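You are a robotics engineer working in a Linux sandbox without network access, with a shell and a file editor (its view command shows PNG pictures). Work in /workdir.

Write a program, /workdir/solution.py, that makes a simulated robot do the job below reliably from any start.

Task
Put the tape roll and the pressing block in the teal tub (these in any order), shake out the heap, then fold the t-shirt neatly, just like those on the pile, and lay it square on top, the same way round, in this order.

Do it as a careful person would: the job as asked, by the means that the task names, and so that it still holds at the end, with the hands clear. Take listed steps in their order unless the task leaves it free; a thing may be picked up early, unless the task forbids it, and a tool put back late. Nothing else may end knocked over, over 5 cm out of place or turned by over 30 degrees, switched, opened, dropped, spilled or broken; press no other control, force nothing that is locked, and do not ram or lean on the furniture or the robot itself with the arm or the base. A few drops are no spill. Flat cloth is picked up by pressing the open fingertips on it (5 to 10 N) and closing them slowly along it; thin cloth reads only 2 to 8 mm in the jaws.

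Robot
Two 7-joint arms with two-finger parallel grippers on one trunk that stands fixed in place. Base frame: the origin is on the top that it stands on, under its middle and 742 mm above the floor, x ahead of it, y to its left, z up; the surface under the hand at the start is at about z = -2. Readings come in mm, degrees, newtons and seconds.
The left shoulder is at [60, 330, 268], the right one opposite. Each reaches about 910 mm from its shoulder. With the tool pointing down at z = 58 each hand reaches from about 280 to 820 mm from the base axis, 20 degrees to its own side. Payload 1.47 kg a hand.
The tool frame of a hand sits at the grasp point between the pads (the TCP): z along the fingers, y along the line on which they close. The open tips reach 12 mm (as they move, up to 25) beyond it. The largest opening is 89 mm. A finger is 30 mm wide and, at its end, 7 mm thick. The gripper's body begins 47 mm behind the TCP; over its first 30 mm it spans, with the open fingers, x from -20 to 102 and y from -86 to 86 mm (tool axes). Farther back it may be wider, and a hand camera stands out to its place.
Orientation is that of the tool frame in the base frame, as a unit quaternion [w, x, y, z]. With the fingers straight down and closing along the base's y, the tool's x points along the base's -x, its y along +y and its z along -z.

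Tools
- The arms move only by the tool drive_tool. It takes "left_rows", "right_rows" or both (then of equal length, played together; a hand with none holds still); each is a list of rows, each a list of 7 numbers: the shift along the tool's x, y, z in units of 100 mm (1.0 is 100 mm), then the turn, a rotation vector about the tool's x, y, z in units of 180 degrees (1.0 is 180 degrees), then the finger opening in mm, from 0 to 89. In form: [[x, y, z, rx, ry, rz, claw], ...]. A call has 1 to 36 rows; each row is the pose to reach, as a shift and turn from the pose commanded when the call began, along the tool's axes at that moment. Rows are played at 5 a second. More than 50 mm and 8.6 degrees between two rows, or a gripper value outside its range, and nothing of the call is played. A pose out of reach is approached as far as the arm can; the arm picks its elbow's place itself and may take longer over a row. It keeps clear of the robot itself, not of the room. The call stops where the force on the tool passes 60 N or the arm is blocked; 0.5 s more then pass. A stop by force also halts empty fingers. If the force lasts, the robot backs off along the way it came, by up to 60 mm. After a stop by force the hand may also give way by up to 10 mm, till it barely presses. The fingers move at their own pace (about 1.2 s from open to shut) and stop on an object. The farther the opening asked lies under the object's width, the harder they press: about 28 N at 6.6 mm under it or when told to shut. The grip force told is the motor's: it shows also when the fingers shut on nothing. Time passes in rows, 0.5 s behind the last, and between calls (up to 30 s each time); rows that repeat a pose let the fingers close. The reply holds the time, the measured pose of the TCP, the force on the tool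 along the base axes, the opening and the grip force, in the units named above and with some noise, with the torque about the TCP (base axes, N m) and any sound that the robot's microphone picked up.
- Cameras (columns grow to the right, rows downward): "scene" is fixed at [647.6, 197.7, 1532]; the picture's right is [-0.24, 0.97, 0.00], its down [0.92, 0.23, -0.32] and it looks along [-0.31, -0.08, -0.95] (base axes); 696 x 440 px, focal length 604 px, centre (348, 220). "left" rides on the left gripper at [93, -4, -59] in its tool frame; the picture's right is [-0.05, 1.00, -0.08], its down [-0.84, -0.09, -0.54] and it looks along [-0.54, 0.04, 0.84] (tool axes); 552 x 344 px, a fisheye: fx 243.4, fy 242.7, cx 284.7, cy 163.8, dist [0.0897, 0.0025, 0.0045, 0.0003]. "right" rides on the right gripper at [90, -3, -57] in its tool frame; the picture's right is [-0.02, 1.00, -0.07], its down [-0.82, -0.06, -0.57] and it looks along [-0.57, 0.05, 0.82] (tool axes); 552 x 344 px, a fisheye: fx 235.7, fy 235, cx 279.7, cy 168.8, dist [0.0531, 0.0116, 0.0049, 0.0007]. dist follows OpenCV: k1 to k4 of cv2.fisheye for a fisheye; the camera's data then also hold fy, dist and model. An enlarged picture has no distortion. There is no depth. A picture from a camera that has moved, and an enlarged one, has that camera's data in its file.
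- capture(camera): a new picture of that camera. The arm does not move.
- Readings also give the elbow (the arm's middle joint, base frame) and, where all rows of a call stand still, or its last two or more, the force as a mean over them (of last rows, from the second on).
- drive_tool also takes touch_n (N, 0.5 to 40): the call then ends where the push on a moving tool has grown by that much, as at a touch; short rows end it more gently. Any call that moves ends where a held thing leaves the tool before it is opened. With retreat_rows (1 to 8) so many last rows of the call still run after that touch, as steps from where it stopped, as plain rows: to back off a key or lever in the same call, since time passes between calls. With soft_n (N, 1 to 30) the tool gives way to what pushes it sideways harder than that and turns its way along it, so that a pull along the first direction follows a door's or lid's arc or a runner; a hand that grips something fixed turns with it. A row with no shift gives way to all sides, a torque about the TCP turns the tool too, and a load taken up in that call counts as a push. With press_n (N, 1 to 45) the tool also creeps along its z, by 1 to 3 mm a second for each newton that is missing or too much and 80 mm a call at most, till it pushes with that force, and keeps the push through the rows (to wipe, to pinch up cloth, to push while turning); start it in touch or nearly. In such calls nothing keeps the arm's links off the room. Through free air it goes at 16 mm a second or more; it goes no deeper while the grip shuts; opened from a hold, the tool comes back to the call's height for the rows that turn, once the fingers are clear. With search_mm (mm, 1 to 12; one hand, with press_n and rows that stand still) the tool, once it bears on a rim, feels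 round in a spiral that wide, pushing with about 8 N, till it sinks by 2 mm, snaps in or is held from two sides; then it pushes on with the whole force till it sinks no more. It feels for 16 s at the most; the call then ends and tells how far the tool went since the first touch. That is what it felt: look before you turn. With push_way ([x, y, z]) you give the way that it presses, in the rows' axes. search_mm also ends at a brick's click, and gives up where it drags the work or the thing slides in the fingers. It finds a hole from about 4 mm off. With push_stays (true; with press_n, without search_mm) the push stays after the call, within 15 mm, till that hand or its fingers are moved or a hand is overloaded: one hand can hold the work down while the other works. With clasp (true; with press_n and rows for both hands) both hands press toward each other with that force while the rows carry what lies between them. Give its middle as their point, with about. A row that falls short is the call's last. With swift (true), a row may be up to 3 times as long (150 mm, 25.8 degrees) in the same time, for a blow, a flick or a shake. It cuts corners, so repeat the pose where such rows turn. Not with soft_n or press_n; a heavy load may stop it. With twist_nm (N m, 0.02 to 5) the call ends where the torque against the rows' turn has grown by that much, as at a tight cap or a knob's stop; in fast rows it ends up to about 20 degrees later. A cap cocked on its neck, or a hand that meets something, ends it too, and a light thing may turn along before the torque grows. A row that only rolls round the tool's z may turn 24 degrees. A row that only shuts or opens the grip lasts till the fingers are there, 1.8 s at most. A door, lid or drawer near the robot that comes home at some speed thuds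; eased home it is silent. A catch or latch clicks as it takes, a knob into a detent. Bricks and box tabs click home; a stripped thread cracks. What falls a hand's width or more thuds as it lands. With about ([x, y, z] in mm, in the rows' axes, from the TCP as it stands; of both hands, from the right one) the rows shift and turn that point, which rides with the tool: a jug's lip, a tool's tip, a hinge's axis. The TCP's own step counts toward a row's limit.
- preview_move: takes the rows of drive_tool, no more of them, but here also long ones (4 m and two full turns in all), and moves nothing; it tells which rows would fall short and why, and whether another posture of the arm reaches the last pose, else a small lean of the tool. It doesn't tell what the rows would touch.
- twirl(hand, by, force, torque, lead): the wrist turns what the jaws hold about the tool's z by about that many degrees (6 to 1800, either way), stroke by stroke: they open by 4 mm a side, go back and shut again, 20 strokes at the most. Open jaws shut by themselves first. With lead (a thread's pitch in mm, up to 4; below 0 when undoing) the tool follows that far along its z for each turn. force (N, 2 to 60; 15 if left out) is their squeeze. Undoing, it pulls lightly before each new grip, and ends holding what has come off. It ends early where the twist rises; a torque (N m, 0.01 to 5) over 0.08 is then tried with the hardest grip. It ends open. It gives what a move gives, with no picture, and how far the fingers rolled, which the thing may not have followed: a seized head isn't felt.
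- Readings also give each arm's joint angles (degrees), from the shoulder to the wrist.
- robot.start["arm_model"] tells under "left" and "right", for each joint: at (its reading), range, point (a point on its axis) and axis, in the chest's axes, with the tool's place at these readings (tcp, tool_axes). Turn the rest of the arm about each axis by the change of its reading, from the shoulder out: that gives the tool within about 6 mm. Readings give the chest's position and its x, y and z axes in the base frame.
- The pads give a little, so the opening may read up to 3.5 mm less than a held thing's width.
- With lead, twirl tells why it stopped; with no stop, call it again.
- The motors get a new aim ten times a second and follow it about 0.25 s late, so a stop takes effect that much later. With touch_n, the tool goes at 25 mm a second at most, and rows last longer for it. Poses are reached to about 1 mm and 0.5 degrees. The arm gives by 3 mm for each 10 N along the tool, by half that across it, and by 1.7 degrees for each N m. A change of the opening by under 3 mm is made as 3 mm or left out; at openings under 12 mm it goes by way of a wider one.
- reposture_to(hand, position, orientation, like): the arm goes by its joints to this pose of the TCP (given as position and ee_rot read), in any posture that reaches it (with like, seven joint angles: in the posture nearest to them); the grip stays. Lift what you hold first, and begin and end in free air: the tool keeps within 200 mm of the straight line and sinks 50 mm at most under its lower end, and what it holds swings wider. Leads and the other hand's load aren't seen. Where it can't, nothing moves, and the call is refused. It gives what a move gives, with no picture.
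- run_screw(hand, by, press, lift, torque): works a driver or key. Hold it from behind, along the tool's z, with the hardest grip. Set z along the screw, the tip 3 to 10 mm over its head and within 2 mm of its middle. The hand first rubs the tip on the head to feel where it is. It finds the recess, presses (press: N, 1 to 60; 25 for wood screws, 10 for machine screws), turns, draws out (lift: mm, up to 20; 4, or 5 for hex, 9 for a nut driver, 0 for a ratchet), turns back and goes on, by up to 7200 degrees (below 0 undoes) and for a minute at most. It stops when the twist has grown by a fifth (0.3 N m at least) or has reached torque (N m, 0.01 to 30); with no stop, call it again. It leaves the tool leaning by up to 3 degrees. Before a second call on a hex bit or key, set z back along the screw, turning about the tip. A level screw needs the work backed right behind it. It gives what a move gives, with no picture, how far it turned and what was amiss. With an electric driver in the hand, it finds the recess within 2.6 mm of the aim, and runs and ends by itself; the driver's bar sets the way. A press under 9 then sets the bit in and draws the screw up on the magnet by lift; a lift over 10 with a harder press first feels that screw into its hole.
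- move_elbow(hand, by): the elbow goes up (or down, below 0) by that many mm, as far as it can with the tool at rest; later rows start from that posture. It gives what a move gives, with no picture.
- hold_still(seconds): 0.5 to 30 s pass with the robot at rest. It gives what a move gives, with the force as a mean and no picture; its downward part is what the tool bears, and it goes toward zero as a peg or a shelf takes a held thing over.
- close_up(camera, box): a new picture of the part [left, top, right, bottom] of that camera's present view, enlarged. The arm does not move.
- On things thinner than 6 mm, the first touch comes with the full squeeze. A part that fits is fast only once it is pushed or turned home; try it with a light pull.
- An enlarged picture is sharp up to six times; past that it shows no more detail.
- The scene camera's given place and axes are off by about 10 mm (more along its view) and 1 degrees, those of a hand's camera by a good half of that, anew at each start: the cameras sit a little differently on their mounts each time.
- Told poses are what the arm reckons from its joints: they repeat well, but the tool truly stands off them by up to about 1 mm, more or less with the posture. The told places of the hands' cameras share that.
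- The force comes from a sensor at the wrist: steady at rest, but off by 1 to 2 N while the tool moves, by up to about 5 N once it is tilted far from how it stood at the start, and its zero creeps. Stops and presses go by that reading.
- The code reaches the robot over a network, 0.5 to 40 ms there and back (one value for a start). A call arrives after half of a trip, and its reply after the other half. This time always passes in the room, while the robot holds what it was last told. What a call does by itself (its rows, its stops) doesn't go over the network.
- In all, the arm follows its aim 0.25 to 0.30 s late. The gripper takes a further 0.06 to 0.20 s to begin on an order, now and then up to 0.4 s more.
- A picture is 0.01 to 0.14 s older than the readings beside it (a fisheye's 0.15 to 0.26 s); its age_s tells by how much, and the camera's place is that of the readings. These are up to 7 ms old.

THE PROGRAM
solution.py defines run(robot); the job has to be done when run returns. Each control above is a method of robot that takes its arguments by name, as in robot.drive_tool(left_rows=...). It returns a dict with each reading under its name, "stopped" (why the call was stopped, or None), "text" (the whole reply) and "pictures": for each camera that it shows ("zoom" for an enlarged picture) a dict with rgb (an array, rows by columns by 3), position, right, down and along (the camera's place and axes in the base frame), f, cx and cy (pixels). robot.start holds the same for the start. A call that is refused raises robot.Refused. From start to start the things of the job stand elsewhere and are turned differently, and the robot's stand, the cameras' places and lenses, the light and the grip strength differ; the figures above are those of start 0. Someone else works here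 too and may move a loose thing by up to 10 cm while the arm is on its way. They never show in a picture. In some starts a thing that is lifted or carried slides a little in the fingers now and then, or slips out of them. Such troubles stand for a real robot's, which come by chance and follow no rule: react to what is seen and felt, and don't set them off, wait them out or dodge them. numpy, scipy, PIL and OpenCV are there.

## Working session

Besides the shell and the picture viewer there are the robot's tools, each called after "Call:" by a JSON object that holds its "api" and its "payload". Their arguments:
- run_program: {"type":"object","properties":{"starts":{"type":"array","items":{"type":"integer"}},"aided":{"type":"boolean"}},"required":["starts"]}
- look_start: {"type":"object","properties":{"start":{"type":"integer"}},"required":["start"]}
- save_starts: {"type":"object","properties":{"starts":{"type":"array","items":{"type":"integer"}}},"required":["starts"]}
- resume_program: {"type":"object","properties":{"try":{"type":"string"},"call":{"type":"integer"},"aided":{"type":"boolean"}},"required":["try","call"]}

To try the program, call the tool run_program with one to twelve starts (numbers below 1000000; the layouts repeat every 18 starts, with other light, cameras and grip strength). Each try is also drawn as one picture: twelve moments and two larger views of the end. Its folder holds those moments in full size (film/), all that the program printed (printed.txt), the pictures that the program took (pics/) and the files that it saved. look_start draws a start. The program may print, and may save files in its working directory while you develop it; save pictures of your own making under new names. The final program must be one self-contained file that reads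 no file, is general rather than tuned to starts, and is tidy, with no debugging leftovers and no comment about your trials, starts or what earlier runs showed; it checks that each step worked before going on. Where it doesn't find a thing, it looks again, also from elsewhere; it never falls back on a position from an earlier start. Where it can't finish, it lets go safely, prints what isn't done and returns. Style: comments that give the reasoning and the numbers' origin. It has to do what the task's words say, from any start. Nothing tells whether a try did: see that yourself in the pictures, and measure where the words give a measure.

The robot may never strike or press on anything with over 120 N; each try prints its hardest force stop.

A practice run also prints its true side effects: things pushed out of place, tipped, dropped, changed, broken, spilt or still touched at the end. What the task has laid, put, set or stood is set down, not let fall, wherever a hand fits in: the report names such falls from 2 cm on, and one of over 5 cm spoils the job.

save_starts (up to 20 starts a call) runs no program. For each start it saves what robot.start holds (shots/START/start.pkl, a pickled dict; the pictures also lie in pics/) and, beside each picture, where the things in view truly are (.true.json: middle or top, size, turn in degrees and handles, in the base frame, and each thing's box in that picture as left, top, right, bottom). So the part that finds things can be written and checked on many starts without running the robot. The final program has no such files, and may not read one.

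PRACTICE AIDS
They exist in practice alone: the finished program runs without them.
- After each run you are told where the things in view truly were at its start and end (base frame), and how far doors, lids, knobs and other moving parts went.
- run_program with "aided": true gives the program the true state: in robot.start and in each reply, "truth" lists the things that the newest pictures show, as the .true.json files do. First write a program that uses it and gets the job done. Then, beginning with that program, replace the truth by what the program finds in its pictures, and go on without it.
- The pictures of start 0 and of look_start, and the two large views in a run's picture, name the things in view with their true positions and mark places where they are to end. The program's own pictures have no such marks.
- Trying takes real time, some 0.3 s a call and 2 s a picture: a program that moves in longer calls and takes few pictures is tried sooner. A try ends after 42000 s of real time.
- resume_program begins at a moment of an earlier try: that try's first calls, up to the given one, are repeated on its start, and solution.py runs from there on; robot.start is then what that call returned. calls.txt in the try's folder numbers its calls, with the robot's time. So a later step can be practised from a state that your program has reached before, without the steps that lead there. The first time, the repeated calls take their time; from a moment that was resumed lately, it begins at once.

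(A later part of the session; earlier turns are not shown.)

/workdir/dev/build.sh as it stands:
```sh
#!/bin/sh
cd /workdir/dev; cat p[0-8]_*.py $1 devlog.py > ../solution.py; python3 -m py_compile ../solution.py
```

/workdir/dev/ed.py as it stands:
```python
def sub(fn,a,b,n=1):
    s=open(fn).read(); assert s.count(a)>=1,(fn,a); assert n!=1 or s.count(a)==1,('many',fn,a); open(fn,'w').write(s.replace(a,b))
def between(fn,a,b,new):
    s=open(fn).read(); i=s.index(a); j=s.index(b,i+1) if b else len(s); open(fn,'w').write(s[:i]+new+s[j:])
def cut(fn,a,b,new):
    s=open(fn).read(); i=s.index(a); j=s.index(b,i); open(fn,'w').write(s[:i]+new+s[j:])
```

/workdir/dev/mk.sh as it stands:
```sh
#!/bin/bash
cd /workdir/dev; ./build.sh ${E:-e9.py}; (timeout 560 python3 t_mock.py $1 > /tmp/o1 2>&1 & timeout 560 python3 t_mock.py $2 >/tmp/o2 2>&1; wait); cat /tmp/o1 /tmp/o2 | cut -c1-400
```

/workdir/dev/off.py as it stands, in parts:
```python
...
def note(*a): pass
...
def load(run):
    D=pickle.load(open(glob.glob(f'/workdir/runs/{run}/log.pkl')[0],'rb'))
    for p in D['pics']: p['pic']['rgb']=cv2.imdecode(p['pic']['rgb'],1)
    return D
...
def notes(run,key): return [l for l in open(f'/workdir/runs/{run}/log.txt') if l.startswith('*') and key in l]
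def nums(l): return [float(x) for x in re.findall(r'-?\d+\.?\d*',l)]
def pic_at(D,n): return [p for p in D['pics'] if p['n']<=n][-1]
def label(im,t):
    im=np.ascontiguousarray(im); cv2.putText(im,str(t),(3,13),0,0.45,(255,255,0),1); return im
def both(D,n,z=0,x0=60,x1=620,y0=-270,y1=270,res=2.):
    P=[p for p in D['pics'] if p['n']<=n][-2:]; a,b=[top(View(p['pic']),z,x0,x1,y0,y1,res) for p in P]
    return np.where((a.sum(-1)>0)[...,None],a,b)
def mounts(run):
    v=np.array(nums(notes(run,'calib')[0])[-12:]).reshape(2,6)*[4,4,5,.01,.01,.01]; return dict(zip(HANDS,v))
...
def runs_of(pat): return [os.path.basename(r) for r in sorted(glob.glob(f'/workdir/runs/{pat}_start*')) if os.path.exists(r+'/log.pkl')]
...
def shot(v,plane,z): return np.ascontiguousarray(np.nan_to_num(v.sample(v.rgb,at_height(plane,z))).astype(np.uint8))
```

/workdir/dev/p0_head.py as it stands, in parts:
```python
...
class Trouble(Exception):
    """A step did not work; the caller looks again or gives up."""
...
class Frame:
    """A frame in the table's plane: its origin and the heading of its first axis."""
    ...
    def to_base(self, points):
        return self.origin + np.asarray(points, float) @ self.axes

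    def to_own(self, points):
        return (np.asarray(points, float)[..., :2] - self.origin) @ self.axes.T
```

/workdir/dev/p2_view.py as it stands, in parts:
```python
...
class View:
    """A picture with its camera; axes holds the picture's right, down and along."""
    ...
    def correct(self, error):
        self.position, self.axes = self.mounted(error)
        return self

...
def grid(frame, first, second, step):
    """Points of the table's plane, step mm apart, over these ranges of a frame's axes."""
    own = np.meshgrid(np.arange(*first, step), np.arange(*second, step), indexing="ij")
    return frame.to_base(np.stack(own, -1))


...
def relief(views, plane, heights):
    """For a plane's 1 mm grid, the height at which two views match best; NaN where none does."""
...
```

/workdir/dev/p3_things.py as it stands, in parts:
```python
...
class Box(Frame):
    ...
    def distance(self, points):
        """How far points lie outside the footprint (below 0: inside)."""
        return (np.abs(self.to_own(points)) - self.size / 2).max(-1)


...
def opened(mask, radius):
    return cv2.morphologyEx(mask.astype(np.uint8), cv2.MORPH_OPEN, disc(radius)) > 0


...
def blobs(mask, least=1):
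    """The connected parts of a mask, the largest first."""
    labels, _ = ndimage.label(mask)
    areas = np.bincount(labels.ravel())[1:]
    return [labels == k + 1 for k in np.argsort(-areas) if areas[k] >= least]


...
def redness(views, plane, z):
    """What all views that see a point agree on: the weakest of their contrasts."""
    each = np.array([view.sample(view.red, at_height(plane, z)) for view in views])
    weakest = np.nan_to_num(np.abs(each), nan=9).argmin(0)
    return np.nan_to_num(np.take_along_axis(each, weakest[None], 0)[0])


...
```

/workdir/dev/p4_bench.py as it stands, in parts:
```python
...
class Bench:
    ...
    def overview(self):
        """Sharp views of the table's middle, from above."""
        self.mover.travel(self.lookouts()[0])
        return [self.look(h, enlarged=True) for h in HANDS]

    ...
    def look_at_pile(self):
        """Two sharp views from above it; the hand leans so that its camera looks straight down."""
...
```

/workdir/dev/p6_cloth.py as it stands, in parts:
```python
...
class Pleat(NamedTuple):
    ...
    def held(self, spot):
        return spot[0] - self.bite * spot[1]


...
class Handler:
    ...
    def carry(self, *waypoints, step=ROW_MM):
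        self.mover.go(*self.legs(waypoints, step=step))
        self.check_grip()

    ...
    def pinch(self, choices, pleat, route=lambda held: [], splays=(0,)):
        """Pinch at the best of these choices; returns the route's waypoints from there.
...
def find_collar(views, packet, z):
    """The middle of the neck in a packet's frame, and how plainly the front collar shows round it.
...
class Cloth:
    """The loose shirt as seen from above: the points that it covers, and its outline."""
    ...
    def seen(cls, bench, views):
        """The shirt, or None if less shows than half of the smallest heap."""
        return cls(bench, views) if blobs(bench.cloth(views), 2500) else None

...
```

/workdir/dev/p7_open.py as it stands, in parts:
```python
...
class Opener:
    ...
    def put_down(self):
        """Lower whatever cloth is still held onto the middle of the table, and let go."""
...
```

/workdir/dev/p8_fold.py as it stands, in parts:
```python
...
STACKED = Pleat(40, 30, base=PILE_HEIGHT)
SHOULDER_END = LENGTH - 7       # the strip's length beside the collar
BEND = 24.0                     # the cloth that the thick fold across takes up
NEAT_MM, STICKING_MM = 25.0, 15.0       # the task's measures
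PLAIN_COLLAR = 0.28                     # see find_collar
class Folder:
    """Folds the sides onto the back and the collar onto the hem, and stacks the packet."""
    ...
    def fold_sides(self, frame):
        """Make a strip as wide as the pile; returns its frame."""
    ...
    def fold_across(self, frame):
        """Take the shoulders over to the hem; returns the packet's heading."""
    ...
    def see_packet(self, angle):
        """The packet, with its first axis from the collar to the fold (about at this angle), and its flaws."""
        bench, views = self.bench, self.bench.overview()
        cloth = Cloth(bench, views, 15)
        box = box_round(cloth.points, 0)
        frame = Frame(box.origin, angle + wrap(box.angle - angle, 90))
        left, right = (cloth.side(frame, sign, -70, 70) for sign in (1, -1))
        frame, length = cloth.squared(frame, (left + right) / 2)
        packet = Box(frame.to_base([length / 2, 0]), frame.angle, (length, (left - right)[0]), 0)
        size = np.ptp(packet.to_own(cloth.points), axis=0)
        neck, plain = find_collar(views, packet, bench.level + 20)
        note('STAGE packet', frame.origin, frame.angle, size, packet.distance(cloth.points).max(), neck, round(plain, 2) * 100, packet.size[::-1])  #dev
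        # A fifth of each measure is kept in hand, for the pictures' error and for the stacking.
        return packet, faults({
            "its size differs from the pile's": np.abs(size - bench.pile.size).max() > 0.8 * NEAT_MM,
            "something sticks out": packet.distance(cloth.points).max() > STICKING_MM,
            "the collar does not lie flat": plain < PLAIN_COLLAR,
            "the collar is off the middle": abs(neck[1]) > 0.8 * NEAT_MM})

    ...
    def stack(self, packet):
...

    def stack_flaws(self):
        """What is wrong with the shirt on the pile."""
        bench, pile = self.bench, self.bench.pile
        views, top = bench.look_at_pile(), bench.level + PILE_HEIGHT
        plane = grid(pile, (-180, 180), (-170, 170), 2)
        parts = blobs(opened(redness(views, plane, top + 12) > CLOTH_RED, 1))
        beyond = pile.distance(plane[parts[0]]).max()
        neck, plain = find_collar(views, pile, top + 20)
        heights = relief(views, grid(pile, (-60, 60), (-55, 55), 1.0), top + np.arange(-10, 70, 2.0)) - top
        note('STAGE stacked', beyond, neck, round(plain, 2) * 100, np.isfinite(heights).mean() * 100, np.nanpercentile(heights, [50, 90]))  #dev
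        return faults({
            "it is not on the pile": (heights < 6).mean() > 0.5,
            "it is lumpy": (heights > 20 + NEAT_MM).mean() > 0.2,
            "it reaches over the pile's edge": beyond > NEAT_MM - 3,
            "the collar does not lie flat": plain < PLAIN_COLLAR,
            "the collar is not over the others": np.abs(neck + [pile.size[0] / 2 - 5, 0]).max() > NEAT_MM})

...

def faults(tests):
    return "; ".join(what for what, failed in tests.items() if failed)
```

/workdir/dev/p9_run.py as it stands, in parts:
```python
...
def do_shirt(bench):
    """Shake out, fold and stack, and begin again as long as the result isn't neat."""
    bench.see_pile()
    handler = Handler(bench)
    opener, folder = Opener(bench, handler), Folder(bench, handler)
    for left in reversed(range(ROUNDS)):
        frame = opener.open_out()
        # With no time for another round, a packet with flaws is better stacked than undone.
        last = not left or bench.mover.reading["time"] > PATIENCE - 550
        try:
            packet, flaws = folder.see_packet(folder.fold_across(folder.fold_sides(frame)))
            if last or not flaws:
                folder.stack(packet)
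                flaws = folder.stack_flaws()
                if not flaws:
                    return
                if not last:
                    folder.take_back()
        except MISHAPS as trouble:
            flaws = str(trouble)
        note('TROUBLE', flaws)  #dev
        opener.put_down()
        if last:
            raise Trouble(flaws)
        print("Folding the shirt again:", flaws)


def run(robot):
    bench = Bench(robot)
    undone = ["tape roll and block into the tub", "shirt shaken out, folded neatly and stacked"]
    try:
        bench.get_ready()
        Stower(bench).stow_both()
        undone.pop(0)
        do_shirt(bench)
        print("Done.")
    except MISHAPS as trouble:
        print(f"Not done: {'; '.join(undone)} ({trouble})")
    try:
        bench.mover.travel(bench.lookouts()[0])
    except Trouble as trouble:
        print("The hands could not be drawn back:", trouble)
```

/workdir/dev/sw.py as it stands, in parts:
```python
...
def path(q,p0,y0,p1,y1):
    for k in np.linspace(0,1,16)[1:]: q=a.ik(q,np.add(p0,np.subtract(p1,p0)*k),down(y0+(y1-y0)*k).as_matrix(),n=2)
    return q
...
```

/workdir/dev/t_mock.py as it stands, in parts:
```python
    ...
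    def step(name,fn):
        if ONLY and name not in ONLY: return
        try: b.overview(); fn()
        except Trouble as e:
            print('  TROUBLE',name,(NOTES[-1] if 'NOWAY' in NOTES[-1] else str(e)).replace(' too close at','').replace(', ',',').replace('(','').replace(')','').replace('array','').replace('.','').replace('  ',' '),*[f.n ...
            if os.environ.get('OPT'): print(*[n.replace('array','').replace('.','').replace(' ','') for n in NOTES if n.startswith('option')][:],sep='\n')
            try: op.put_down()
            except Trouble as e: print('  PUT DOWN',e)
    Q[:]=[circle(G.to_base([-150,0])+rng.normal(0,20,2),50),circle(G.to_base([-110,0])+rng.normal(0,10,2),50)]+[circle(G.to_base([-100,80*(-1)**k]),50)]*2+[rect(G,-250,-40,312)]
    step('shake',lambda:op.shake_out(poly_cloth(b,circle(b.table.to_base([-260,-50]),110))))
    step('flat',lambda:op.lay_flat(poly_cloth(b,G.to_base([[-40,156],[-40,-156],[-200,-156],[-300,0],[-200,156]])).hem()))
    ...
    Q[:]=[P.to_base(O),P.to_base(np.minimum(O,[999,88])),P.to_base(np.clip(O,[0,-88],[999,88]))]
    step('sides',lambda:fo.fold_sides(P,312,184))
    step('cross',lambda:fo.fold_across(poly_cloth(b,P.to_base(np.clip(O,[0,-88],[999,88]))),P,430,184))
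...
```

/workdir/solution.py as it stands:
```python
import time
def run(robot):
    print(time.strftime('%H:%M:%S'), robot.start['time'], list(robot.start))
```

```bash
cd /workdir/dev; sed -i 's/p\[0-8\]/p[0-9]/' build.sh; sed -i 's/e9.py/e10.py/' mk.sh; cat > e10.py <<'E'
import random
LIMIT=10500
VAR=dict(side_rise=12,cross_end=30,cross_sweep=30,cross_rise=12,packet_sweep=22)
_job=run
def run(robot):
    rnd=random.Random(str(robot.start['right_position'])+'a'); VAR.update({k:rnd.choice(v) for k,v in dict(cross_rise=[5,16]).items()})
    note('var',VAR)
    _job(robot)
E
python3 - <<'E'
import sys; sys.path.insert(0,'/workdir/dev')
from ed import *
F='p8_fold.py'
cut(F,"    def stack_flaws(self):","def faults(",'''    def thickness(self, views):
        """How much has been added to the pile, over its middle."""
        top = self.bench.level + PILE_HEIGHT
        return relief(views, grid(self.bench.pile, (-60, 60), (-55, 55), 1.0), top + np.arange(-10, 70, 2.0)) - top

    def stack_flaws(self):
        """What is wrong with the shirt on the pile."""
        bench, pile = self.bench, self.bench.pile
        views, top = bench.look_at_pile(), bench.level + PILE_HEIGHT
        plane = grid(pile, (-180, 180), (-170, 170), 2)
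        parts = blobs(opened(redness(views, plane, top + 0.6 * FOLDED) > CLOTH_RED, 1))
        beyond, thickness = pile.distance(plane[parts[0]]).max(), self.thickness(views)
        neck, plain = find_collar(views, pile, top + FOLDED)
        note('STAGE stacked', beyond, neck, round(plain, 2) * 100, np.isfinite(thickness).mean() * 100, np.nanpercentile(thickness, [50, 90]))  #dev
        return faults({
            "it is not on the pile": (thickness < FOLDED / 3).mean() > 0.5,
            "it is lumpy": (thickness > FOLDED + NEAT_MM).mean() > 0.2,
            "it reaches over the pile's edge": beyond > 0.9 * NEAT_MM,
            "the collar does not lie flat": plain < PLAIN_COLLAR,
            "the collar is not over the others": np.abs(neck + [pile.size[0] / 2 - 5, 0]).max() > NEAT_MM})

    def take_back(self):
        """If the shirt lies on the pile, pinch its upper layers and lift it off."""
        bench, pile = self.bench, self.bench.pile
        if Cloth.seen(bench, bench.overview()) is None \\
                and (self.thickness(bench.look_at_pile()) < FOLDED / 3).mean() < 0.3:
            choices = [(0, {"left": (pile.origin + STACKED.bite / 2 * way, way)}) for way in pile.axes]
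            self.handler.carry(*self.handler.pinch(choices, STACKED, lambda held: [{"left": (held["left"], 400, 0)}]))


''')
sub(F,"BEND = 24.0 ","FOLDED = 20.0                   # the thickness of each shirt on the pile\nBEND = 24.0 ")
sub(F,"bench.level + 20)","bench.level + FOLDED)")
F='p9_run.py'
cut(F,"                if not flaws:\n                    return","def run(robot)",'''        except MISHAPS as trouble:
            flaws = str(trouble)
            opener.put_down()
        if not flaws:
            return
        note('TROUBLE', flaws)  #dev
        if last:
            raise Trouble(flaws)
        print("Folding the shirt again:", flaws)
        folder.take_back()
        opener.put_down()


''')
F='t_mock.py'
cut(F,"    step('sides'","    ob=[n",'''    step('sides',lambda:fo.fold_sides(P))
    over=b.table.to_own(P.to_base([[430,75],[430,-75]]))[:,0].max()
    Q[:]=[P.to_base(np.clip(O,[0,-92],[999,92])),P.to_base(np.clip(O,[0,-92],[415-over,92]))]
    step('cross',lambda:fo.fold_across(P))
    P=Frame(P.to_base([np.clip(232-P.origin[0],0,130),0]),P.angle); b.pile=Box(b.pile.origin,float(os.environ.get('H',b.pile.angle)),b.pile.size,46)
    W=float(os.environ.get('W',178)); sl=hd.slide; G2=[]
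    hd.slide=lambda a,g,p:(G2.append(g),sl(a,g,p)); fo.see_packet=lambda a:(b.overview(),(G2[-1],''))[1]
    step('stack',lambda:fo.stack(Box(P.to_base([105,0]),P.angle,(210,W),0)))
    mock.Cloth.seen=lambda *a:None; fo.thickness=lambda v:np.array([30.])
    step('back',lambda:(fo.take_back(),op.put_down()))
''')
sub(F,"step('shake'","hd.stretch0=hd.stretch\n    step('shake'")
E
ONLY="cross stack back" ./mk.sh "0 1 2 3 4 5 6 7 8" "9 10 11 12 13 14 15 16 17"
```

```text
0 cpu 2 t 90 cloth 32 [110.   0.] -12.0 0 2{258,-282} 2{258,-282} 2{258,-282} 2{258,-282} 151{278}
1 cpu 31 t 90 cloth 31 [150.  10.] -16.0 0 2{254,-286} 41{272,-248} 55{-29,-229} 96{-10,-190} swivel38.0 2{254,-286} 41{272,-248} 41{272,-248} share3 150{259}
2 cpu 2 t 90 cloth 32 [110. -20.] 4.0 0 2{274,-266} 2{274,-266} 2{274,-266} 2{274,-266} 151{278}
3 cpu 1 t 78 cloth 31 [130. -10.] -16.0 0 2{254,-286} 2{254,-286} 2{254,-286} 151{271}
4 cpu 2 t 79 cloth 31 [130. -10.] -16.0 0 2{254,-286} 2{254,-286} 2{254,-286} share6 152{206}
5 cpu 5 t 90 cloth 30 [110. -10.] -16.0 0 2{254,-286} 119{244,-76}10 119{244,-76}10 119{233,-87}10 215{231,31}10 186{220,30}10 26{208,28}10 26{197,17}10 swivel-46.0 2{254,-286} 26{208,28}10 26{208,28}10 152{287}
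6 cpu 1 t 79 cloth 31 [170. -10.] -12.0 0 2{258,-282} 2{258,-282} 2{258,-282} 152{284}
7 cpu 2 t 90 cloth 31 [120. -20.] -8.0 0 2{262,-278} 2{262,-278} 2{262,-278} 2{262,-278} share6 153{188}
8 cpu 1 t 78 cloth 31 [150. -10.] -8.0 0 2{262,-278} 2{262,-278} 2{262,-278} 152{292}
9 cpu 2 t 82 cloth 30 [120.   0.] 0.0 0 2{270,-270} 2{270,-270} 2{270,-270} elbowleft 153{193}
10 cpu 2 t 89 cloth 30 [110. -40.] -8.0 0 2{262,-278} 2{262,-278} 2{262,-278} 2{262,-278} 150{255}
11 cpu 2 t 89 cloth 31 [110. -10.] -16.0 0 2{254,-286} 2{254,-286} 2{254,-286} 2{254,-286} 151{272}
12 cpu 2 t 78 cloth 31 [130. -10.] 0.0 0 2{270,-270} 2{270,-270} 2{270,-270} share6 152{205}
13 cpu 2 t 80 cloth 31 [150. -10.] 0.0 0 2{270,-270} 12{280,-270} 12{280,-270} 152{286}
14 cpu 2 t 90 cloth 31 [110. -10.] -4.0 0 2{266,-274} 2{266,-274} 2{266,-274} 2{266,-274} 152{286}
15 cpu 37 t 82 cloth 30 [140. -10.] 8.0 0 2{278,-262} 119{68,-252}10 119{68,-252}10 119{69,-251}10 119{71,-249}10 119{72,-248}10 119{74,-246}10 119{75,-245}10 119{68,-252}10 elbowleft 153{195}
16 cpu 2 t 90 cloth 31 [110. -10.] 0.0 0 2{270,-270} 2{270,-270} 2{270,-270} 2{270,-270} share6 153{183}
17 cpu 1 t 79 cloth 31 [150.   0.] -12.0 0 2{258,-282} 2{258,-282} 2{258,-282} 151{271}
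```

```bash
cd /workdir/dev; cat >> e10.py <<'E'
LIMIT=9000
_sf=Folder.stack_flaws
Folder.stack_flaws=lambda s:_sf(s) or 'FORCED'
E
ONLY="shake flat sides" ./mk.sh "0" "10"; ./build.sh e10.py; python3 -m pyflakes ../solution.py 2>/dev/null | head
```

```text
0 cpu 2 t 134 cloth 86 [110.   0.] -12.0 0 3{-209} 1{273} 1{-265} 2{268,-272} 31{-192,168} 19{168,-192}
10 cpu 8 t 134 cloth 86 [110. -40.] -8.0 0 0{230} 1{-277} 1{272} 2{264,-276} share3 127{172,-188} 118{192,-188}
```

Call:
{"api": "run_program", "payload": {"starts": [36,37,38,40,41,42,44,45,46,48,49,50], "aided": true}}

```text
start 36: the program ran to its end; ended at 854 s after 387 calls; force stops 0; side effects: child tee is still touched; picture: runs/017_start36/film.png
truly, at the start (base frame, mm): tape roll middle [441.0, -259.0, 7.0], turned -97.0 degrees; teal tub top [356.0, -401.0, 2.0], turned 103.0 degrees; pressing block middle [417.0, -55.0, 16.0], turned -136.0 degrees; orange t-shirt middle [263.0, -34.0, 33.0], its own corners (two of the hem, then the upper outer ends) [[272.0, 9.0, -1.0], [290.0, -42.0, 0.0], [268.0, -150.0, -1.0], [207.0, 7.0, -1.0]], the middle of its top edge [261.0, -64.0, 54.0], 18% lying open; folded orange t-shirt middle [376.0, 289.0, 36.0]; folded orange t-shirt middle [371.0, 282.0, 16.0]; shirt board middle [372.0, 283.0, 2.0], turned 97.0 degrees
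truly, at the end (base frame, mm): tape roll middle [350.0, -376.0, 11.0], turned -96.0 degrees; teal tub top [356.0, -404.0, 2.0], turned 103.0 degrees; pressing block middle [365.0, -435.0, 20.0], turned -167.0 degrees; orange t-shirt middle [328.0, -42.0, 11.0], its own corners (two of the hem, then the upper outer ends) [[233.0, -68.0, 13.0], [267.0, 23.0, 17.0], [324.0, 3.0, 3.0], [292.0, -36.0, 2.0]], the middle of its top edge [248.0, -31.0, 41.0], 24% lying open; folded orange t-shirt middle [371.0, 282.0, 16.0]; shirt board middle [372.0, 283.0, 2.0], turned 97.0 degrees; folded orange t-shirt middle [376.0, 289.0, 36.0]; teal tub middle [356.0, -404.0, 17.0], turned 103.0 degrees
Folding the shirt again: the arms have no room to take the cloth there
                            ^^^^^^^^^^^^^^^^^^^^^^^^^^^^^^^^^^
RuntimeError: dev time cap

start 37: the program ran to its end; ended at 835 s after 364 calls; force stops 0; side effects: child tee is still touched; picture: runs/017_start37/film.png
truly, at the start (base frame, mm): tape roll middle [466.0, -181.0, 7.0], turned -82.0 degrees; teal tub top [482.0, -367.0, 1.0], turned 88.0 degrees; pressing block middle [517.0, -49.0, 15.0], turned 85.0 degrees; orange t-shirt middle [355.0, -36.0, 26.0], its own corners (two of the hem, then the upper outer ends) [[363.0, -132.0, -1.0], [315.0, -80.0, -1.0], [331.0, 36.0, -1.0], [398.0, -107.0, -1.0]], the middle of its top edge [357.0, 26.0, 7.0], 21% lying open; folded orange t-shirt middle [395.0, 291.0, 35.0]; folded orange t-shirt middle [400.0, 284.0, 15.0]; shirt board middle [400.0, 284.0, 1.0], turned 168.0 degrees; teal tub middle [482.0, -367.0, 17.0], turned 88.0 degrees
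truly, at the end (base frame, mm): tape roll middle [485.0, -338.0, 11.0], turned -81.0 degrees; teal tub top [482.0, -369.0, 1.0], turned 88.0 degrees; pressing block middle [482.0, -398.0, 19.0], turned -2.0 degrees; orange t-shirt middle [418.0, -58.0, 226.0], its own corners (two of the hem, then the upper outer ends) [[377.0, -216.0, 434.0], [459.0, 71.0, 440.0], [448.0, 124.0, 105.0], [327.0, -228.0, 95.0]], the middle of its top edge [429.0, -57.0, 30.0], 13% lying open
Folding the shirt again: FORCED
                            ^^^^^^^^^^^^^^^^^^^^^^^^^^^^^^^^^^
RuntimeError: dev time cap

start 38: the program ran to its end; ended at 823 s after 380 calls; force stops 0; side effects: child tee is still touched; picture: runs/017_start38/film.png
truly, at the start (base frame, mm): tape roll middle [380.0, -198.0, 6.0], turned -97.0 degrees; teal tub top [392.0, -315.0, 0.0], turned 90.0 degrees; pressing block middle [413.0, 49.0, 14.0], turned 56.0 degrees; orange t-shirt middle [220.0, -13.0, 25.0], its own corners (two of the hem, then the upper outer ends) [[254.0, -2.0, -3.0], [238.0, 9.0, -3.0], [157.0, -71.0, -4.0], [291.0, -8.0, -4.0]], the middle of its top edge [204.0, -79.0, 0.0], 21% lying open; folded orange t-shirt middle [314.0, 351.0, 33.0]; folded orange t-shirt middle [310.0, 344.0, 13.0]; shirt board middle [310.0, 344.0, -1.0], turned 97.0 degrees
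truly, at the end (base frame, mm): tape roll middle [394.0, -289.0, 10.0], turned -97.0 degrees; teal tub top [392.0, -317.0, 0.0], turned 90.0 degrees; pressing block middle [394.0, -348.0, 18.0], turned 0.0 degrees; orange t-shirt middle [295.0, -13.0, 5.0], its own corners (two of the hem, then the upper outer ends) [[185.0, -150.0, -2.0], [391.0, -57.0, 15.0], [153.0, 122.0, 8.0], [466.0, -137.0, 1.0]], the middle of its top edge [391.0, 114.0, 4.0], 48% lying open; folded orange t-shirt middle [313.0, 351.0, 32.0]; folded orange t-shirt middle [309.0, 344.0, 12.0]; shirt board middle [310.0, 344.0, -1.0], turned 97.0 degrees; teal tub middle [392.0, -317.0, 16.0], turned 90.0 degrees; tea towel middle [122.0, -515.0, 19.0], its own corners [[-3.0, -533.0, 1.0], [127.0, -568.0, 0.0], [216.0, -481.0, 2.0], [36.0, -442.0, 2.0]], 27% lying open; towel basket middle [108.0, -541.0, 23.0], turned 3.0 degrees; shirt basket middle [61.0, 582.0, 23.0], turned 2.0 degrees
Trying again at the tub: the fingers came down on something
Folding the shirt again: it reaches over the pile's edge
                            ^^^^^^^^^^^^^^^^^^^^^^^^^^^^^^^^^^
RuntimeError: dev time cap

start 40: the program ran to its end; ended at 351 s after 175 calls; force stops 0; side effects: pressing block was let fall 4 cm into its place; picture: runs/017_start40/film.png
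truly, at the start (base frame, mm): tape roll middle [475.0, -214.0, 6.0], turned -74.0 degrees; teal tub top [393.0, -401.0, 0.0], turned 98.0 degrees; pressing block middle [485.0, -22.0, 14.0], turned 128.0 degrees; orange t-shirt middle [301.0, -42.0, 31.0], its own corners (two of the hem, then the upper outer ends) [[292.0, -85.0, -3.0], [275.0, -34.0, -2.0], [298.0, 74.0, -3.0], [357.0, -84.0, -3.0]], the middle of its top edge [303.0, -12.0, 53.0], 18% lying open; folded orange t-shirt middle [342.0, 267.0, 33.0]; folded orange t-shirt middle [340.0, 259.0, 13.0]; shirt board middle [340.0, 259.0, 0.0], turned 115.0 degrees; shirt basket middle [210.0, 569.0, 25.0], turned -6.0 degrees
truly, at the end (base frame, mm): tape roll middle [474.0, -221.0, 6.0], turned -74.0 degrees; teal tub top [398.0, -411.0, 0.0], turned 94.0 degrees; pressing block middle [408.0, -296.0, 14.0], turned 177.0 degrees; orange t-shirt middle [301.0, -42.0, 31.0], its own corners (two of the hem, then the upper outer ends) [[292.0, -85.0, -3.0], [275.0, -34.0, -2.0], [298.0, 74.0, -3.0], [357.0, -84.0, -3.0]], the middle of its top edge [303.0, -12.0, 53.0], 18% lying open; folded orange t-shirt middle [342.0, 267.0, 33.0]; folded orange t-shirt middle [340.0, 259.0, 13.0]; shirt board middle [340.0, 259.0, 0.0], turned 115.0 degrees
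Trying again at the tub: the fingers came down on something
Trying again at the tub: stopped in row 8 (right hand): the held thing left the tool; the commanded pose is now the measured one
Trying again at the tub: the fingers came down on something
Trying again at the tub: the fingers came down on something
Trying again at the tub: the fingers came down on something
Trying again at the tub: the fingers came down on something
Trying again at the tub: the fingers came down on something
Trying again at the tub: the fingers came down on something
Not done: tape roll and block into the tub; shirt shaken out, folded neatly and stacked (the tape and the block are not both in the tub)

start 41: the program ran to its end; ended at 823 s after 363 calls; force stops 0; side effects: child tee is still touched; picture: runs/017_start41/film.png
truly, at the start (base frame, mm): tape roll middle [500.0, -218.0, 3.0], turned -94.0 degrees; teal tub top [429.0, -378.0, -2.0], turned 97.0 degrees; pressing block middle [487.0, -75.0, 12.0], turned -138.0 degrees; orange t-shirt middle [310.0, -61.0, 28.0], its own corners (two of the hem, then the upper outer ends) [[300.0, -104.0, -5.0], [284.0, -52.0, -4.0], [309.0, 55.0, -5.0], [365.0, -105.0, -5.0]], the middle of its top edge [313.0, -32.0, 50.0], 18% lying open; folded orange t-shirt middle [394.0, 231.0, 31.0]; folded orange t-shirt middle [386.0, 234.0, 11.0]; shirt board middle [387.0, 234.0, -2.0], turned 16.0 degrees; shirt basket middle [177.0, 547.0, 22.0], turned -6.0 degrees
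truly, at the end (base frame, mm): tape roll middle [428.0, -354.0, 7.0], turned -95.0 degrees; teal tub top [429.0, -381.0, -2.0], turned 96.0 degrees; pressing block middle [435.0, -415.0, 15.0], turned -173.0 degrees; orange t-shirt middle [319.0, -77.0, 6.0], its own corners (two of the hem, then the upper outer ends) [[232.0, -79.0, 2.0], [267.0, -4.0, 1.0], [327.0, -17.0, 9.0], [291.0, -135.0, 2.0]], the middle of its top edge [224.0, -41.0, 27.0], 26% lying open; folded orange t-shirt middle [394.0, 231.0, 31.0]; folded orange t-shirt middle [387.0, 234.0, 11.0]; shirt board middle [387.0, 234.0, -2.0], turned 16.0 degrees; teal tub middle [429.0, -381.0, 13.0], turned 96.0 degrees; tea towel middle [134.0, -525.0, 16.0], its own corners [[11.0, -511.0, -1.0], [112.0, -592.0, -1.0], [245.0, -512.0, -1.0], [39.0, -472.0, -1.0]], 27% lying open; towel basket middle [117.0, -546.0, 22.0], turned -4.0 degrees
Folding the shirt again: it reaches over the pile's edge
                            ^^^^^^^^^^^^^^^^^^^^^^^^^^^^^^^^^^
RuntimeError: dev time cap

start 42: the program ran to its end; ended at 730 s after 362 calls; force stops 0; side effects: child tee is still touched; picture: runs/017_start42/film.png
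truly, at the start (base frame, mm): tape roll middle [455.0, -245.0, 10.0], turned -120.0 degrees; teal tub top [411.0, -389.0, 4.0], turned 86.0 degrees; pressing block middle [502.0, -133.0, 19.0], turned 0.0 degrees; orange t-shirt middle [389.0, -25.0, 27.0], its own corners (two of the hem, then the upper outer ends) [[481.0, -15.0, 9.0], [398.0, -18.0, 1.0], [291.0, 27.0, 1.0], [467.0, -46.0, 1.0]], the middle of its top edge [311.0, -44.0, 4.0], 22% lying open; folded orange t-shirt middle [454.0, 275.0, 37.0]; folded orange t-shirt middle [450.0, 267.0, 17.0]; shirt board middle [450.0, 268.0, 4.0], turned 103.0 degrees; teal tub middle [411.0, -389.0, 20.0], turned 86.0 degrees
truly, at the end (base frame, mm): tape roll middle [415.0, -362.0, 14.0], turned -119.0 degrees; teal tub top [410.0, -392.0, 4.0], turned 86.0 degrees; pressing block middle [411.0, -423.0, 23.0], turned -4.0 degrees; orange t-shirt middle [379.0, -49.0, 3.0], its own corners (two of the hem, then the upper outer ends) [[117.0, -148.0, 12.0], [199.0, 140.0, 9.0], [542.0, 106.0, 23.0], [468.0, -231.0, 19.0]], the middle of its top edge [570.0, -103.0, 2.0], 94% lying open; folded orange t-shirt middle [450.0, 267.0, 17.0]; shirt board middle [450.0, 268.0, 4.0], turned 103.0 degrees; folded orange t-shirt middle [454.0, 275.0, 37.0]; shirt basket middle [219.0, 560.0, 29.0], turned -1.0 degrees
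Trying again at the tub: the grasp missed
Folding the shirt again: its size differs from the pile's
                            ^^^^^^^^^^^^^^^^^^^^^^^^^^^^^^^^^^
RuntimeError: dev time cap

start 44: the program ran to its end; ended at 760 s after 356 calls; force stops 0; side effects: child tee is still touched; picture: runs/017_start44/film.png
truly, at the start (base frame, mm): tape roll middle [564.0, -183.0, 10.0], turned -78.0 degrees; teal tub top [494.0, -338.0, 4.0], turned 106.0 degrees; pressing block middle [534.0, -84.0, 19.0], turned -113.0 degrees; orange t-shirt middle [351.0, -20.0, 31.0], its own corners (two of the hem, then the upper outer ends) [[419.0, -11.0, 1.0], [354.0, -28.0, 1.0], [264.0, 25.0, 1.0], [405.0, -99.0, 1.0]], the middle of its top edge [251.0, -21.0, 5.0], 20% lying open; folded orange t-shirt middle [400.0, 282.0, 37.0]; folded orange t-shirt middle [397.0, 274.0, 18.0]; shirt board middle [397.0, 275.0, 4.0], turned 111.0 degrees; teal tub middle [494.0, -338.0, 21.0], turned 106.0 degrees
truly, at the end (base frame, mm): tape roll middle [488.0, -312.0, 15.0], turned -79.0 degrees; teal tub top [495.0, -341.0, 4.0], turned 106.0 degrees; pressing block middle [505.0, -371.0, 23.0], turned -164.0 degrees; orange t-shirt middle [378.0, -36.0, 4.0], its own corners (two of the hem, then the upper outer ends) [[140.0, -166.0, 10.0], [168.0, 121.0, 7.0], [518.0, 168.0, 10.0], [480.0, -261.0, 6.0]], the middle of its top edge [574.0, -51.0, 5.0], 93% lying open; folded orange t-shirt middle [394.0, 274.0, 17.0]; shirt board middle [395.0, 276.0, 4.0], turned 112.0 degrees; folded orange t-shirt middle [396.0, 282.0, 36.0]
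Folding the shirt again: FORCED
                            ^^^^^^^^^^^^^^^^^^^^^^^^^^^^^^^^^^
RuntimeError: dev time cap

start 45: the program ran to its end; ended at 677 s after 327 calls; force stops 0; side effects: child tee is still touched; picture: runs/017_start45/film.png
truly, at the start (base frame, mm): tape roll middle [445.0, -121.0, 6.0], turned -76.0 degrees; teal tub top [444.0, -317.0, 0.0], turned 119.0 degrees; pressing block middle [502.0, 6.0, 15.0], turned 92.0 degrees; orange t-shirt middle [298.0, -1.0, 28.0], its own corners (two of the hem, then the upper outer ends) [[278.0, 50.0, -2.0], [321.0, 2.0, -2.0], [303.0, -92.0, -3.0], [246.0, 91.0, -3.0]], the middle of its top edge [311.0, -64.0, 16.0], 17% lying open; folded orange t-shirt middle [294.0, 317.0, 34.0]; folded orange t-shirt middle [290.0, 309.0, 14.0]; shirt board middle [290.0, 310.0, 0.0], turned 102.0 degrees; teal tub middle [444.0, -317.0, 17.0], turned 119.0 degrees
truly, at the end (base frame, mm): tape roll middle [433.0, -296.0, 11.0], turned -76.0 degrees; teal tub top [446.0, -320.0, 0.0], turned 119.0 degrees; pressing block middle [460.0, -345.0, 19.0], turned -151.0 degrees; orange t-shirt middle [439.0, -72.0, 231.0], its own corners (two of the hem, then the upper outer ends) [[397.0, -103.0, 205.0], [491.0, -189.0, 123.0], [457.0, -141.0, 17.0], [426.0, 129.0, 380.0]], the middle of its top edge [436.0, 39.0, 140.0], 14% lying open; teal tub middle [446.0, -320.0, 17.0], turned 119.0 degrees; folded orange t-shirt middle [294.0, 317.0, 34.0]; folded orange t-shirt middle [290.0, 309.0, 14.0]
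Folding the shirt again: the collar is off the middle
                            ^^^^^^^^^^^^^^^^^^^^^^^^^^^^^^^^^^
RuntimeError: dev time cap

start 46: the program ran to its end; ended at 784 s after 354 calls; force stops 0; side effects: child tee is still touched; picture: runs/017_start46/film.png
truly, at the start (base frame, mm): tape roll middle [383.0, -216.0, 5.0], turned -123.0 degrees; teal tub top [328.0, -351.0, -2.0], turned 90.0 degrees; pressing block middle [390.0, -104.0, 12.0], turned 174.0 degrees; orange t-shirt middle [221.0, -76.0, 26.0], its own corners (two of the hem, then the upper outer ends) [[300.0, -79.0, -4.0], [227.0, -81.0, -4.0], [182.0, 27.0, -4.0], [268.0, -158.0, -4.0]], the middle of its top edge [140.0, -45.0, 0.0], 20% lying open; folded orange t-shirt middle [307.0, 203.0, 32.0]; folded orange t-shirt middle [299.0, 199.0, 12.0]; shirt board middle [300.0, 199.0, -2.0], turned 73.0 degrees; teal tub middle [328.0, -351.0, 14.0], turned 90.0 degrees
truly, at the end (base frame, mm): tape roll middle [329.0, -324.0, 8.0], turned -124.0 degrees; teal tub top [328.0, -353.0, -2.0], turned 90.0 degrees; pressing block middle [320.0, -380.0, 16.0], turned -180.0 degrees; orange t-shirt middle [328.0, -84.0, 1.0], its own corners (two of the hem, then the upper outer ends) [[94.0, -189.0, -2.0], [108.0, 18.0, 21.0], [456.0, -89.0, 3.0], [441.0, -277.0, 5.0]], the middle of its top edge [519.0, -63.0, -22.0], 72% lying open; folded orange t-shirt middle [294.0, 180.0, 12.0]; shirt board middle [295.0, 180.0, -2.0], turned 79.0 degrees; folded orange t-shirt middle [300.0, 186.0, 31.0]; teal tub middle [328.0, -353.0, 14.0], turned 90.0 degrees
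Folding the shirt again: FORCED
                            ^^^^^^^^^^^^^^^^^^^^^^^^^^^^^^^^^^
RuntimeError: dev time cap

start 48: the program ran to its end; ended at 767 s after 353 calls; force stops 0; side effects: child tee is still touched; picture: runs/017_start48/film.png
truly, at the start (base frame, mm): tape roll middle [551.0, -131.0, 7.0], turned -83.0 degrees; teal tub top [436.0, -331.0, 1.0], turned 99.0 degrees; pressing block middle [495.0, 33.0, 15.0], turned -58.0 degrees; orange t-shirt middle [333.0, -33.0, 30.0], its own corners (two of the hem, then the upper outer ends) [[313.0, 25.0, -2.0], [338.0, -15.0, -2.0], [336.0, -130.0, -2.0], [264.0, 34.0, -2.0]], the middle of its top edge [335.0, -82.0, 26.0], 18% lying open; folded orange t-shirt middle [345.0, 318.0, 34.0]; folded orange t-shirt middle [342.0, 310.0, 14.0]; shirt board middle [342.0, 311.0, 1.0], turned 114.0 degrees; shirt basket middle [126.0, 581.0, 26.0], turned 4.0 degrees
truly, at the end (base frame, mm): tape roll middle [432.0, -307.0, 11.0], turned -84.0 degrees; teal tub top [436.0, -334.0, 1.0], turned 99.0 degrees; pressing block middle [443.0, -361.0, 18.0], turned 8.0 degrees; orange t-shirt middle [424.0, -6.0, 220.0], its own corners (two of the hem, then the upper outer ends) [[428.0, -158.0, 435.0], [429.0, 137.0, 441.0], [429.0, 176.0, 91.0], [427.0, -177.0, 85.0]], the middle of its top edge [430.0, -6.0, 21.0], 12% lying open
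Folding the shirt again: it reaches over the pile's edge; the collar does not lie flat; the collar is not over the others
                            ^^^^^^^^^^^^^^^^^^^^^^^^^^^^^^^^^^
RuntimeError: dev time cap

start 49: the program ran to its end; ended at 777 s after 371 calls; force stops 0; side effects: child tee is still touched; picture: runs/017_start49/film.png
truly, at the start (base frame, mm): tape roll middle [529.0, -162.0, 7.0], turned -61.0 degrees; teal tub top [477.0, -357.0, 2.0], turned 95.0 degrees; pressing block middle [517.0, -60.0, 14.0], turned 66.0 degrees; orange t-shirt middle [345.0, -19.0, 27.0], its own corners (two of the hem, then the upper outer ends) [[339.0, -63.0, -1.0], [311.0, -16.0, -1.0], [329.0, 98.0, -1.0], [417.0, -95.0, -1.0]], the middle of its top edge [350.0, 25.0, 31.0], 21% lying open; folded orange t-shirt middle [371.0, 348.0, 35.0]; folded orange t-shirt middle [367.0, 341.0, 15.0]; shirt board middle [367.0, 341.0, 1.0], turned 105.0 degrees
truly, at the end (base frame, mm): tape roll middle [475.0, -331.0, 11.0], turned -62.0 degrees; teal tub top [477.0, -360.0, 2.0], turned 95.0 degrees; pressing block middle [478.0, -390.0, 19.0], turned 4.0 degrees; orange t-shirt middle [398.0, -60.0, 240.0], its own corners (two of the hem, then the upper outer ends) [[402.0, -57.0, 521.0], [361.0, -122.0, 251.0], [384.0, -86.0, 22.0], [409.0, -101.0, 191.0]], the middle of its top edge [347.0, 12.0, 83.0], 10% lying open; folded orange t-shirt middle [371.0, 348.0, 35.0]; folded orange t-shirt middle [367.0, 341.0, 15.0]; shirt board middle [367.0, 341.0, 1.0], turned 105.0 degrees
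Folding the shirt again: something sticks out
Folding the shirt again: the collar is off the middle
                            ^^^^^^^^^^^^^^^^^^^^^^^^^^^^^^^^^^
RuntimeError: dev time cap

start 50: the program ran to its end; ended at 870 s after 401 calls; force stops 0; side effects: child tee is still touched; picture: runs/017_start50/film.png
truly, at the start (base frame, mm): tape roll middle [422.0, -203.0, 5.0], turned -93.0 degrees; teal tub top [343.0, -346.0, 0.0], turned 91.0 degrees; pressing block middle [417.0, -55.0, 13.0], turned -103.0 degrees; orange t-shirt middle [251.0, -26.0, 26.0], its own corners (two of the hem, then the upper outer ends) [[175.0, -54.0, -3.0], [257.0, -62.0, -3.0], [223.0, -103.0, 49.0], [188.0, 38.0, -3.0]], the middle of its top edge [355.0, -58.0, -1.0], 20% lying open; folded orange t-shirt middle [312.0, 277.0, 34.0]; folded orange t-shirt middle [309.0, 269.0, 14.0]; shirt board middle [309.0, 270.0, 0.0], turned 105.0 degrees
truly, at the end (base frame, mm): tape roll middle [344.0, -323.0, 9.0], turned -93.0 degrees; teal tub top [343.0, -349.0, 0.0], turned 91.0 degrees; pressing block middle [343.0, -381.0, 17.0], turned -180.0 degrees; orange t-shirt middle [384.0, -79.0, 22.0], its own corners (two of the hem, then the upper outer ends) [[532.0, -125.0, -105.0], [471.0, -77.0, 28.0], [231.0, -104.0, 152.0], [544.0, -8.0, -19.0]], the middle of its top edge [327.0, -110.0, 26.0], 33% lying open; folded orange t-shirt middle [312.0, 277.0, 34.0]; folded orange t-shirt middle [309.0, 269.0, 14.0]; shirt board middle [309.0, 270.0, 0.0], turned 105.0 degrees; teal tub middle [343.0, -349.0, 16.0], turned 91.0 degrees; shirt basket middle [88.0, 572.0, 22.0], turned -4.0 degrees
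Trying again at the tub: the fingers came down on something
Folding the shirt again: it reaches over the pile's edge
Trying again to open out the shirt: the arms have no room to take the cloth there
Trying again to open out the shirt: the arms have no room to take the cloth there
Trying again to open out the shirt: the arms have no room to take the cloth there
                            ^^^^^^^^^^^^^^^^^^^^^^^^^^^^^^^^^^
RuntimeError: dev time cap
```

```bash
cd /workdir/dev; cat > brief.sh <<'E'
#!/bin/bash
for r in /workdir/runs/$1_start*; do echo "== ${r##*start} $(grep -m1 ' var ' $r/log.txt | grep -o "$2[^,}]*")"; grep '^\*' $r/log.txt | grep -E 'STAGE [a-z]|TROUBLE|swivel|ends ' | sed -E 's/^\* //; s/STAGE //; s/, /,/g; s/\.[0-9]+//g' | cut -c1-110 | tr '\n' ';'; echo; done
E
chmod +x brief.sh; ./brief.sh 017 cross_rise; cat > v14.py <<'E'
from off import *
def rows(run):
    D=load(run); out=[]; cur={}
    for l in notes(run,'STAGE'):
        n=int(nums(l)[0])
        if 'True False' in l:
            if len(cur)>1: out.append(cur)
            cur={'flat':n}
        for k in ('first','strip','packet','stacked'):
            if 'STAGE '+k in l and (k not in cur or k=='strip'): cur[k]=n
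    if len(cur)>1: out.append(cur)
    R=[]
    for cur in out:
        ims=[label(both(D,cur[k],5,60,620,y0,y1,2.) if k in cur else np.zeros((280,(y1-y0)//2,3),np.uint8),run.split('start')[1]+' '+k) for k,y0,y1 in (('flat',-290,250),('first',-290,170),('strip',-230,130))]
        if 'packet' in cur:
            n=nums([l for l in notes(run,'STAGE packet') if nums(l)[0]==cur['packet']][0]); ims.append(shot(View([p for p in D['pics'] if p['n']<=n[0]][-2]['pic']),grid(Frame(n[1:3],n[3]),(-40,240),(-125,125),1.)[::-1,::-1],20))
        else: ims.append(np.zeros((280,250,3),np.uint8))
        if 'stacked' in cur:
            p=nums([l for l in notes(run,' pile [') if nums(l)[0]<cur['stacked']][-1]); im=shot(View(pic_at(D,cur['stacked'])['pic']).correct(mounts(run)['left']),grid(Frame(p[1:3],p[3]),(-140,140),(-125,125),1.)[::-1,::-1],60)
            cv2.rectangle(im,(125-92,140-110),(125+92,140+110),(255,255,255),1); ims.append(im)
        else: ims.append(np.zeros((280,250,3),np.uint8))
        R.append(np.hstack(ims))
    return R
if __name__=='__main__':
    R=[r for run in runs_of(sys.argv[1]) if len(sys.argv)<3 or run.split('start')[1] in sys.argv[2:] for r in rows(run)]
    for i in range(0,len(R),5): cv2.imwrite(f'/tmp/{"abcde"[i//5]}.png',np.vstack(R[i:i+5])[...,::-1])
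    print(len(R))
E
python3 v14.py 017
```

```text
== 36 cross_rise': 16
#211 first [91,91,89];#213 TROUBLE the arms have no room to take the cloth there;#349 first [90,91,88];#362 strip [103,3] -10 441 [190,184] 1 2;#362 ends [427,423] 4 0;#375 packet [217,-14] -12 [222,199] 9 [-101,-15] 64 [196,213];
== 37 cross_rise': 5
#179 first [93,89,85];#192 strip [142,12] -14 435 [190,184] 1 3;#192 ends [420,421] -13 0;#205 packet [214,-7] -15 [223,195] 10 [-118,1] 68 [190,212];#212 plan swivel 18 [43,0];#224 packet [253,-40] 2 [219,194] 9 [-117,-1] 68 [191,210];#236 stacked 8 [-105,-4] 54 100 [26,34];#236 TROUBLE FORCED;
== 38 cross_rise': 5
#224 first [91,99,99];#237 strip [107,-13] 9 414 [182,185] 3 5;#249 strip [105,-15] 10 386 [194,185] 9 7;#249 ends [363,372] 37 54;#262 packet [211,4] 10 [223,201] 7 [-87,-12] 37 [190,215];#281 stacked 46 [-104,-15] 57 97 [18,34];#281 TROUBLE it reaches over the pile's edge;
== 40 cross_rise': 5

== 41 cross_rise': 5
#177 first [95,91,87];#190 strip [114,-4] -18 433 [188,181] 1 1;#190 ends [421,420] -30 0;#203 packet [203,-40] -17 [225,193] 4 [-112,5] 76 [188,220];#225 stacked 69 [-109,12] 60 100 [22,28];#225 TROUBLE it reaches over the pile's edge;#325 first [92,90,87];#338 strip [113,-11] -17 435 [189,185] 1 2;#338 ends [419,417] -31 0;#351 packet [212,-33] -19 [221,194] 7 [-113,-10] 55 [190,213];
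== 42 cross_rise': 16
#240 first [95,90,88];#253 strip [170,5] -14 435 [187,176] 2 3;#253 ends [421,417] -1 0;#266 packet [224,2] -17 [210,211] 8 [-106,-15] 60 [196,206];#266 TROUBLE its size differs from the pile's;
== 44 cross_rise': 5
#186 first [95,93,88];#199 strip [151,-10] -8 433 [195,184] 1 1;#199 ends [418,419] -22 0;#212 packet [212,-20] -7 [223,197] 9 [-112,-3] 55 [194,214];#231 stacked 7 [-99,-12] 58 100 [32,38];#231 TROUBLE FORCED;
== 45 cross_rise': 5
#253 first [83,88,89];#266 strip [120,-2] 3 434 [170,172] 2 1;#266 ends [421,430] -11 0;#279 packet [222,10] 0 [213,179] 6 [-105,-22] 66 [174,206];#279 TROUBLE the collar is off the middle;
== 46 cross_rise': 16
#179 first [87,90,90];#192 strip [111,-13] -13 408 [169,176] 2 4;#204 strip [96,-1] -14 417 [176,178] 5 3;#204 ends [408,401] 49 18;#217 packet [222,-37] -14 [207,185] 5 [-102,17] 49 [178,202];#236 stacked 7 [-111,14] 69 99 [26,36];#236 TROUBLE FORCED;
== 48 cross_rise': 16
#209 first [95,90,84];#222 strip [147,-1] -0 433 [188,174] 1 1;#222 ends [420,420] -16 0;#235 packet [228,-7] -0 [212,192] 11 [-105,5] 33 [187,200];#254 stacked 47 [-130,-3] 23 91 [22,26];#254 TROUBLE it reaches over the pile's edge; the collar does not lie flat; the collar is not over the others;
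== 49 cross_rise': 16
#178 first [94,90,94];#191 strip [146,-8] -0 433 [193,183] 3 2;#191 ends [418,411] -16 0;#204 packet [233,-7] -0 [213,196] 20 [-124,20] 35 [194,193];#204 TROUBLE something sticks out;#313 first [92,92,93];#326 strip [147,-7] 0 434 [187,181] 2 1;#326 ends [420,415] -16 0;#339 packet [233,-12] 0 [206,193] 12 [-113,30] 42 [187,194];#339 TROUBLE the collar is off the middle;
== 50 cross_rise': 16
#224 first [98,99,84];#237 strip [109,-2] -4 407 [195,178] 5 2;#249 strip [109,-1] -4 406 [198,179] 5 2;#249 ends [401,397] 38 23;#262 packet [202,-17] -2 [233,196] 7 [-111,-14] 62 [189,226];#281 stacked 78 [-106,-18] 47 100 [22,34];#281 TROUBLE it reaches over the pile's edge;#377 TROUBLE the arms have no room to take the cloth there;#382 TROUBLE the arms have no room to take the cloth there;#387 TROUBLE the arms have no room to take the cloth there;
14
```

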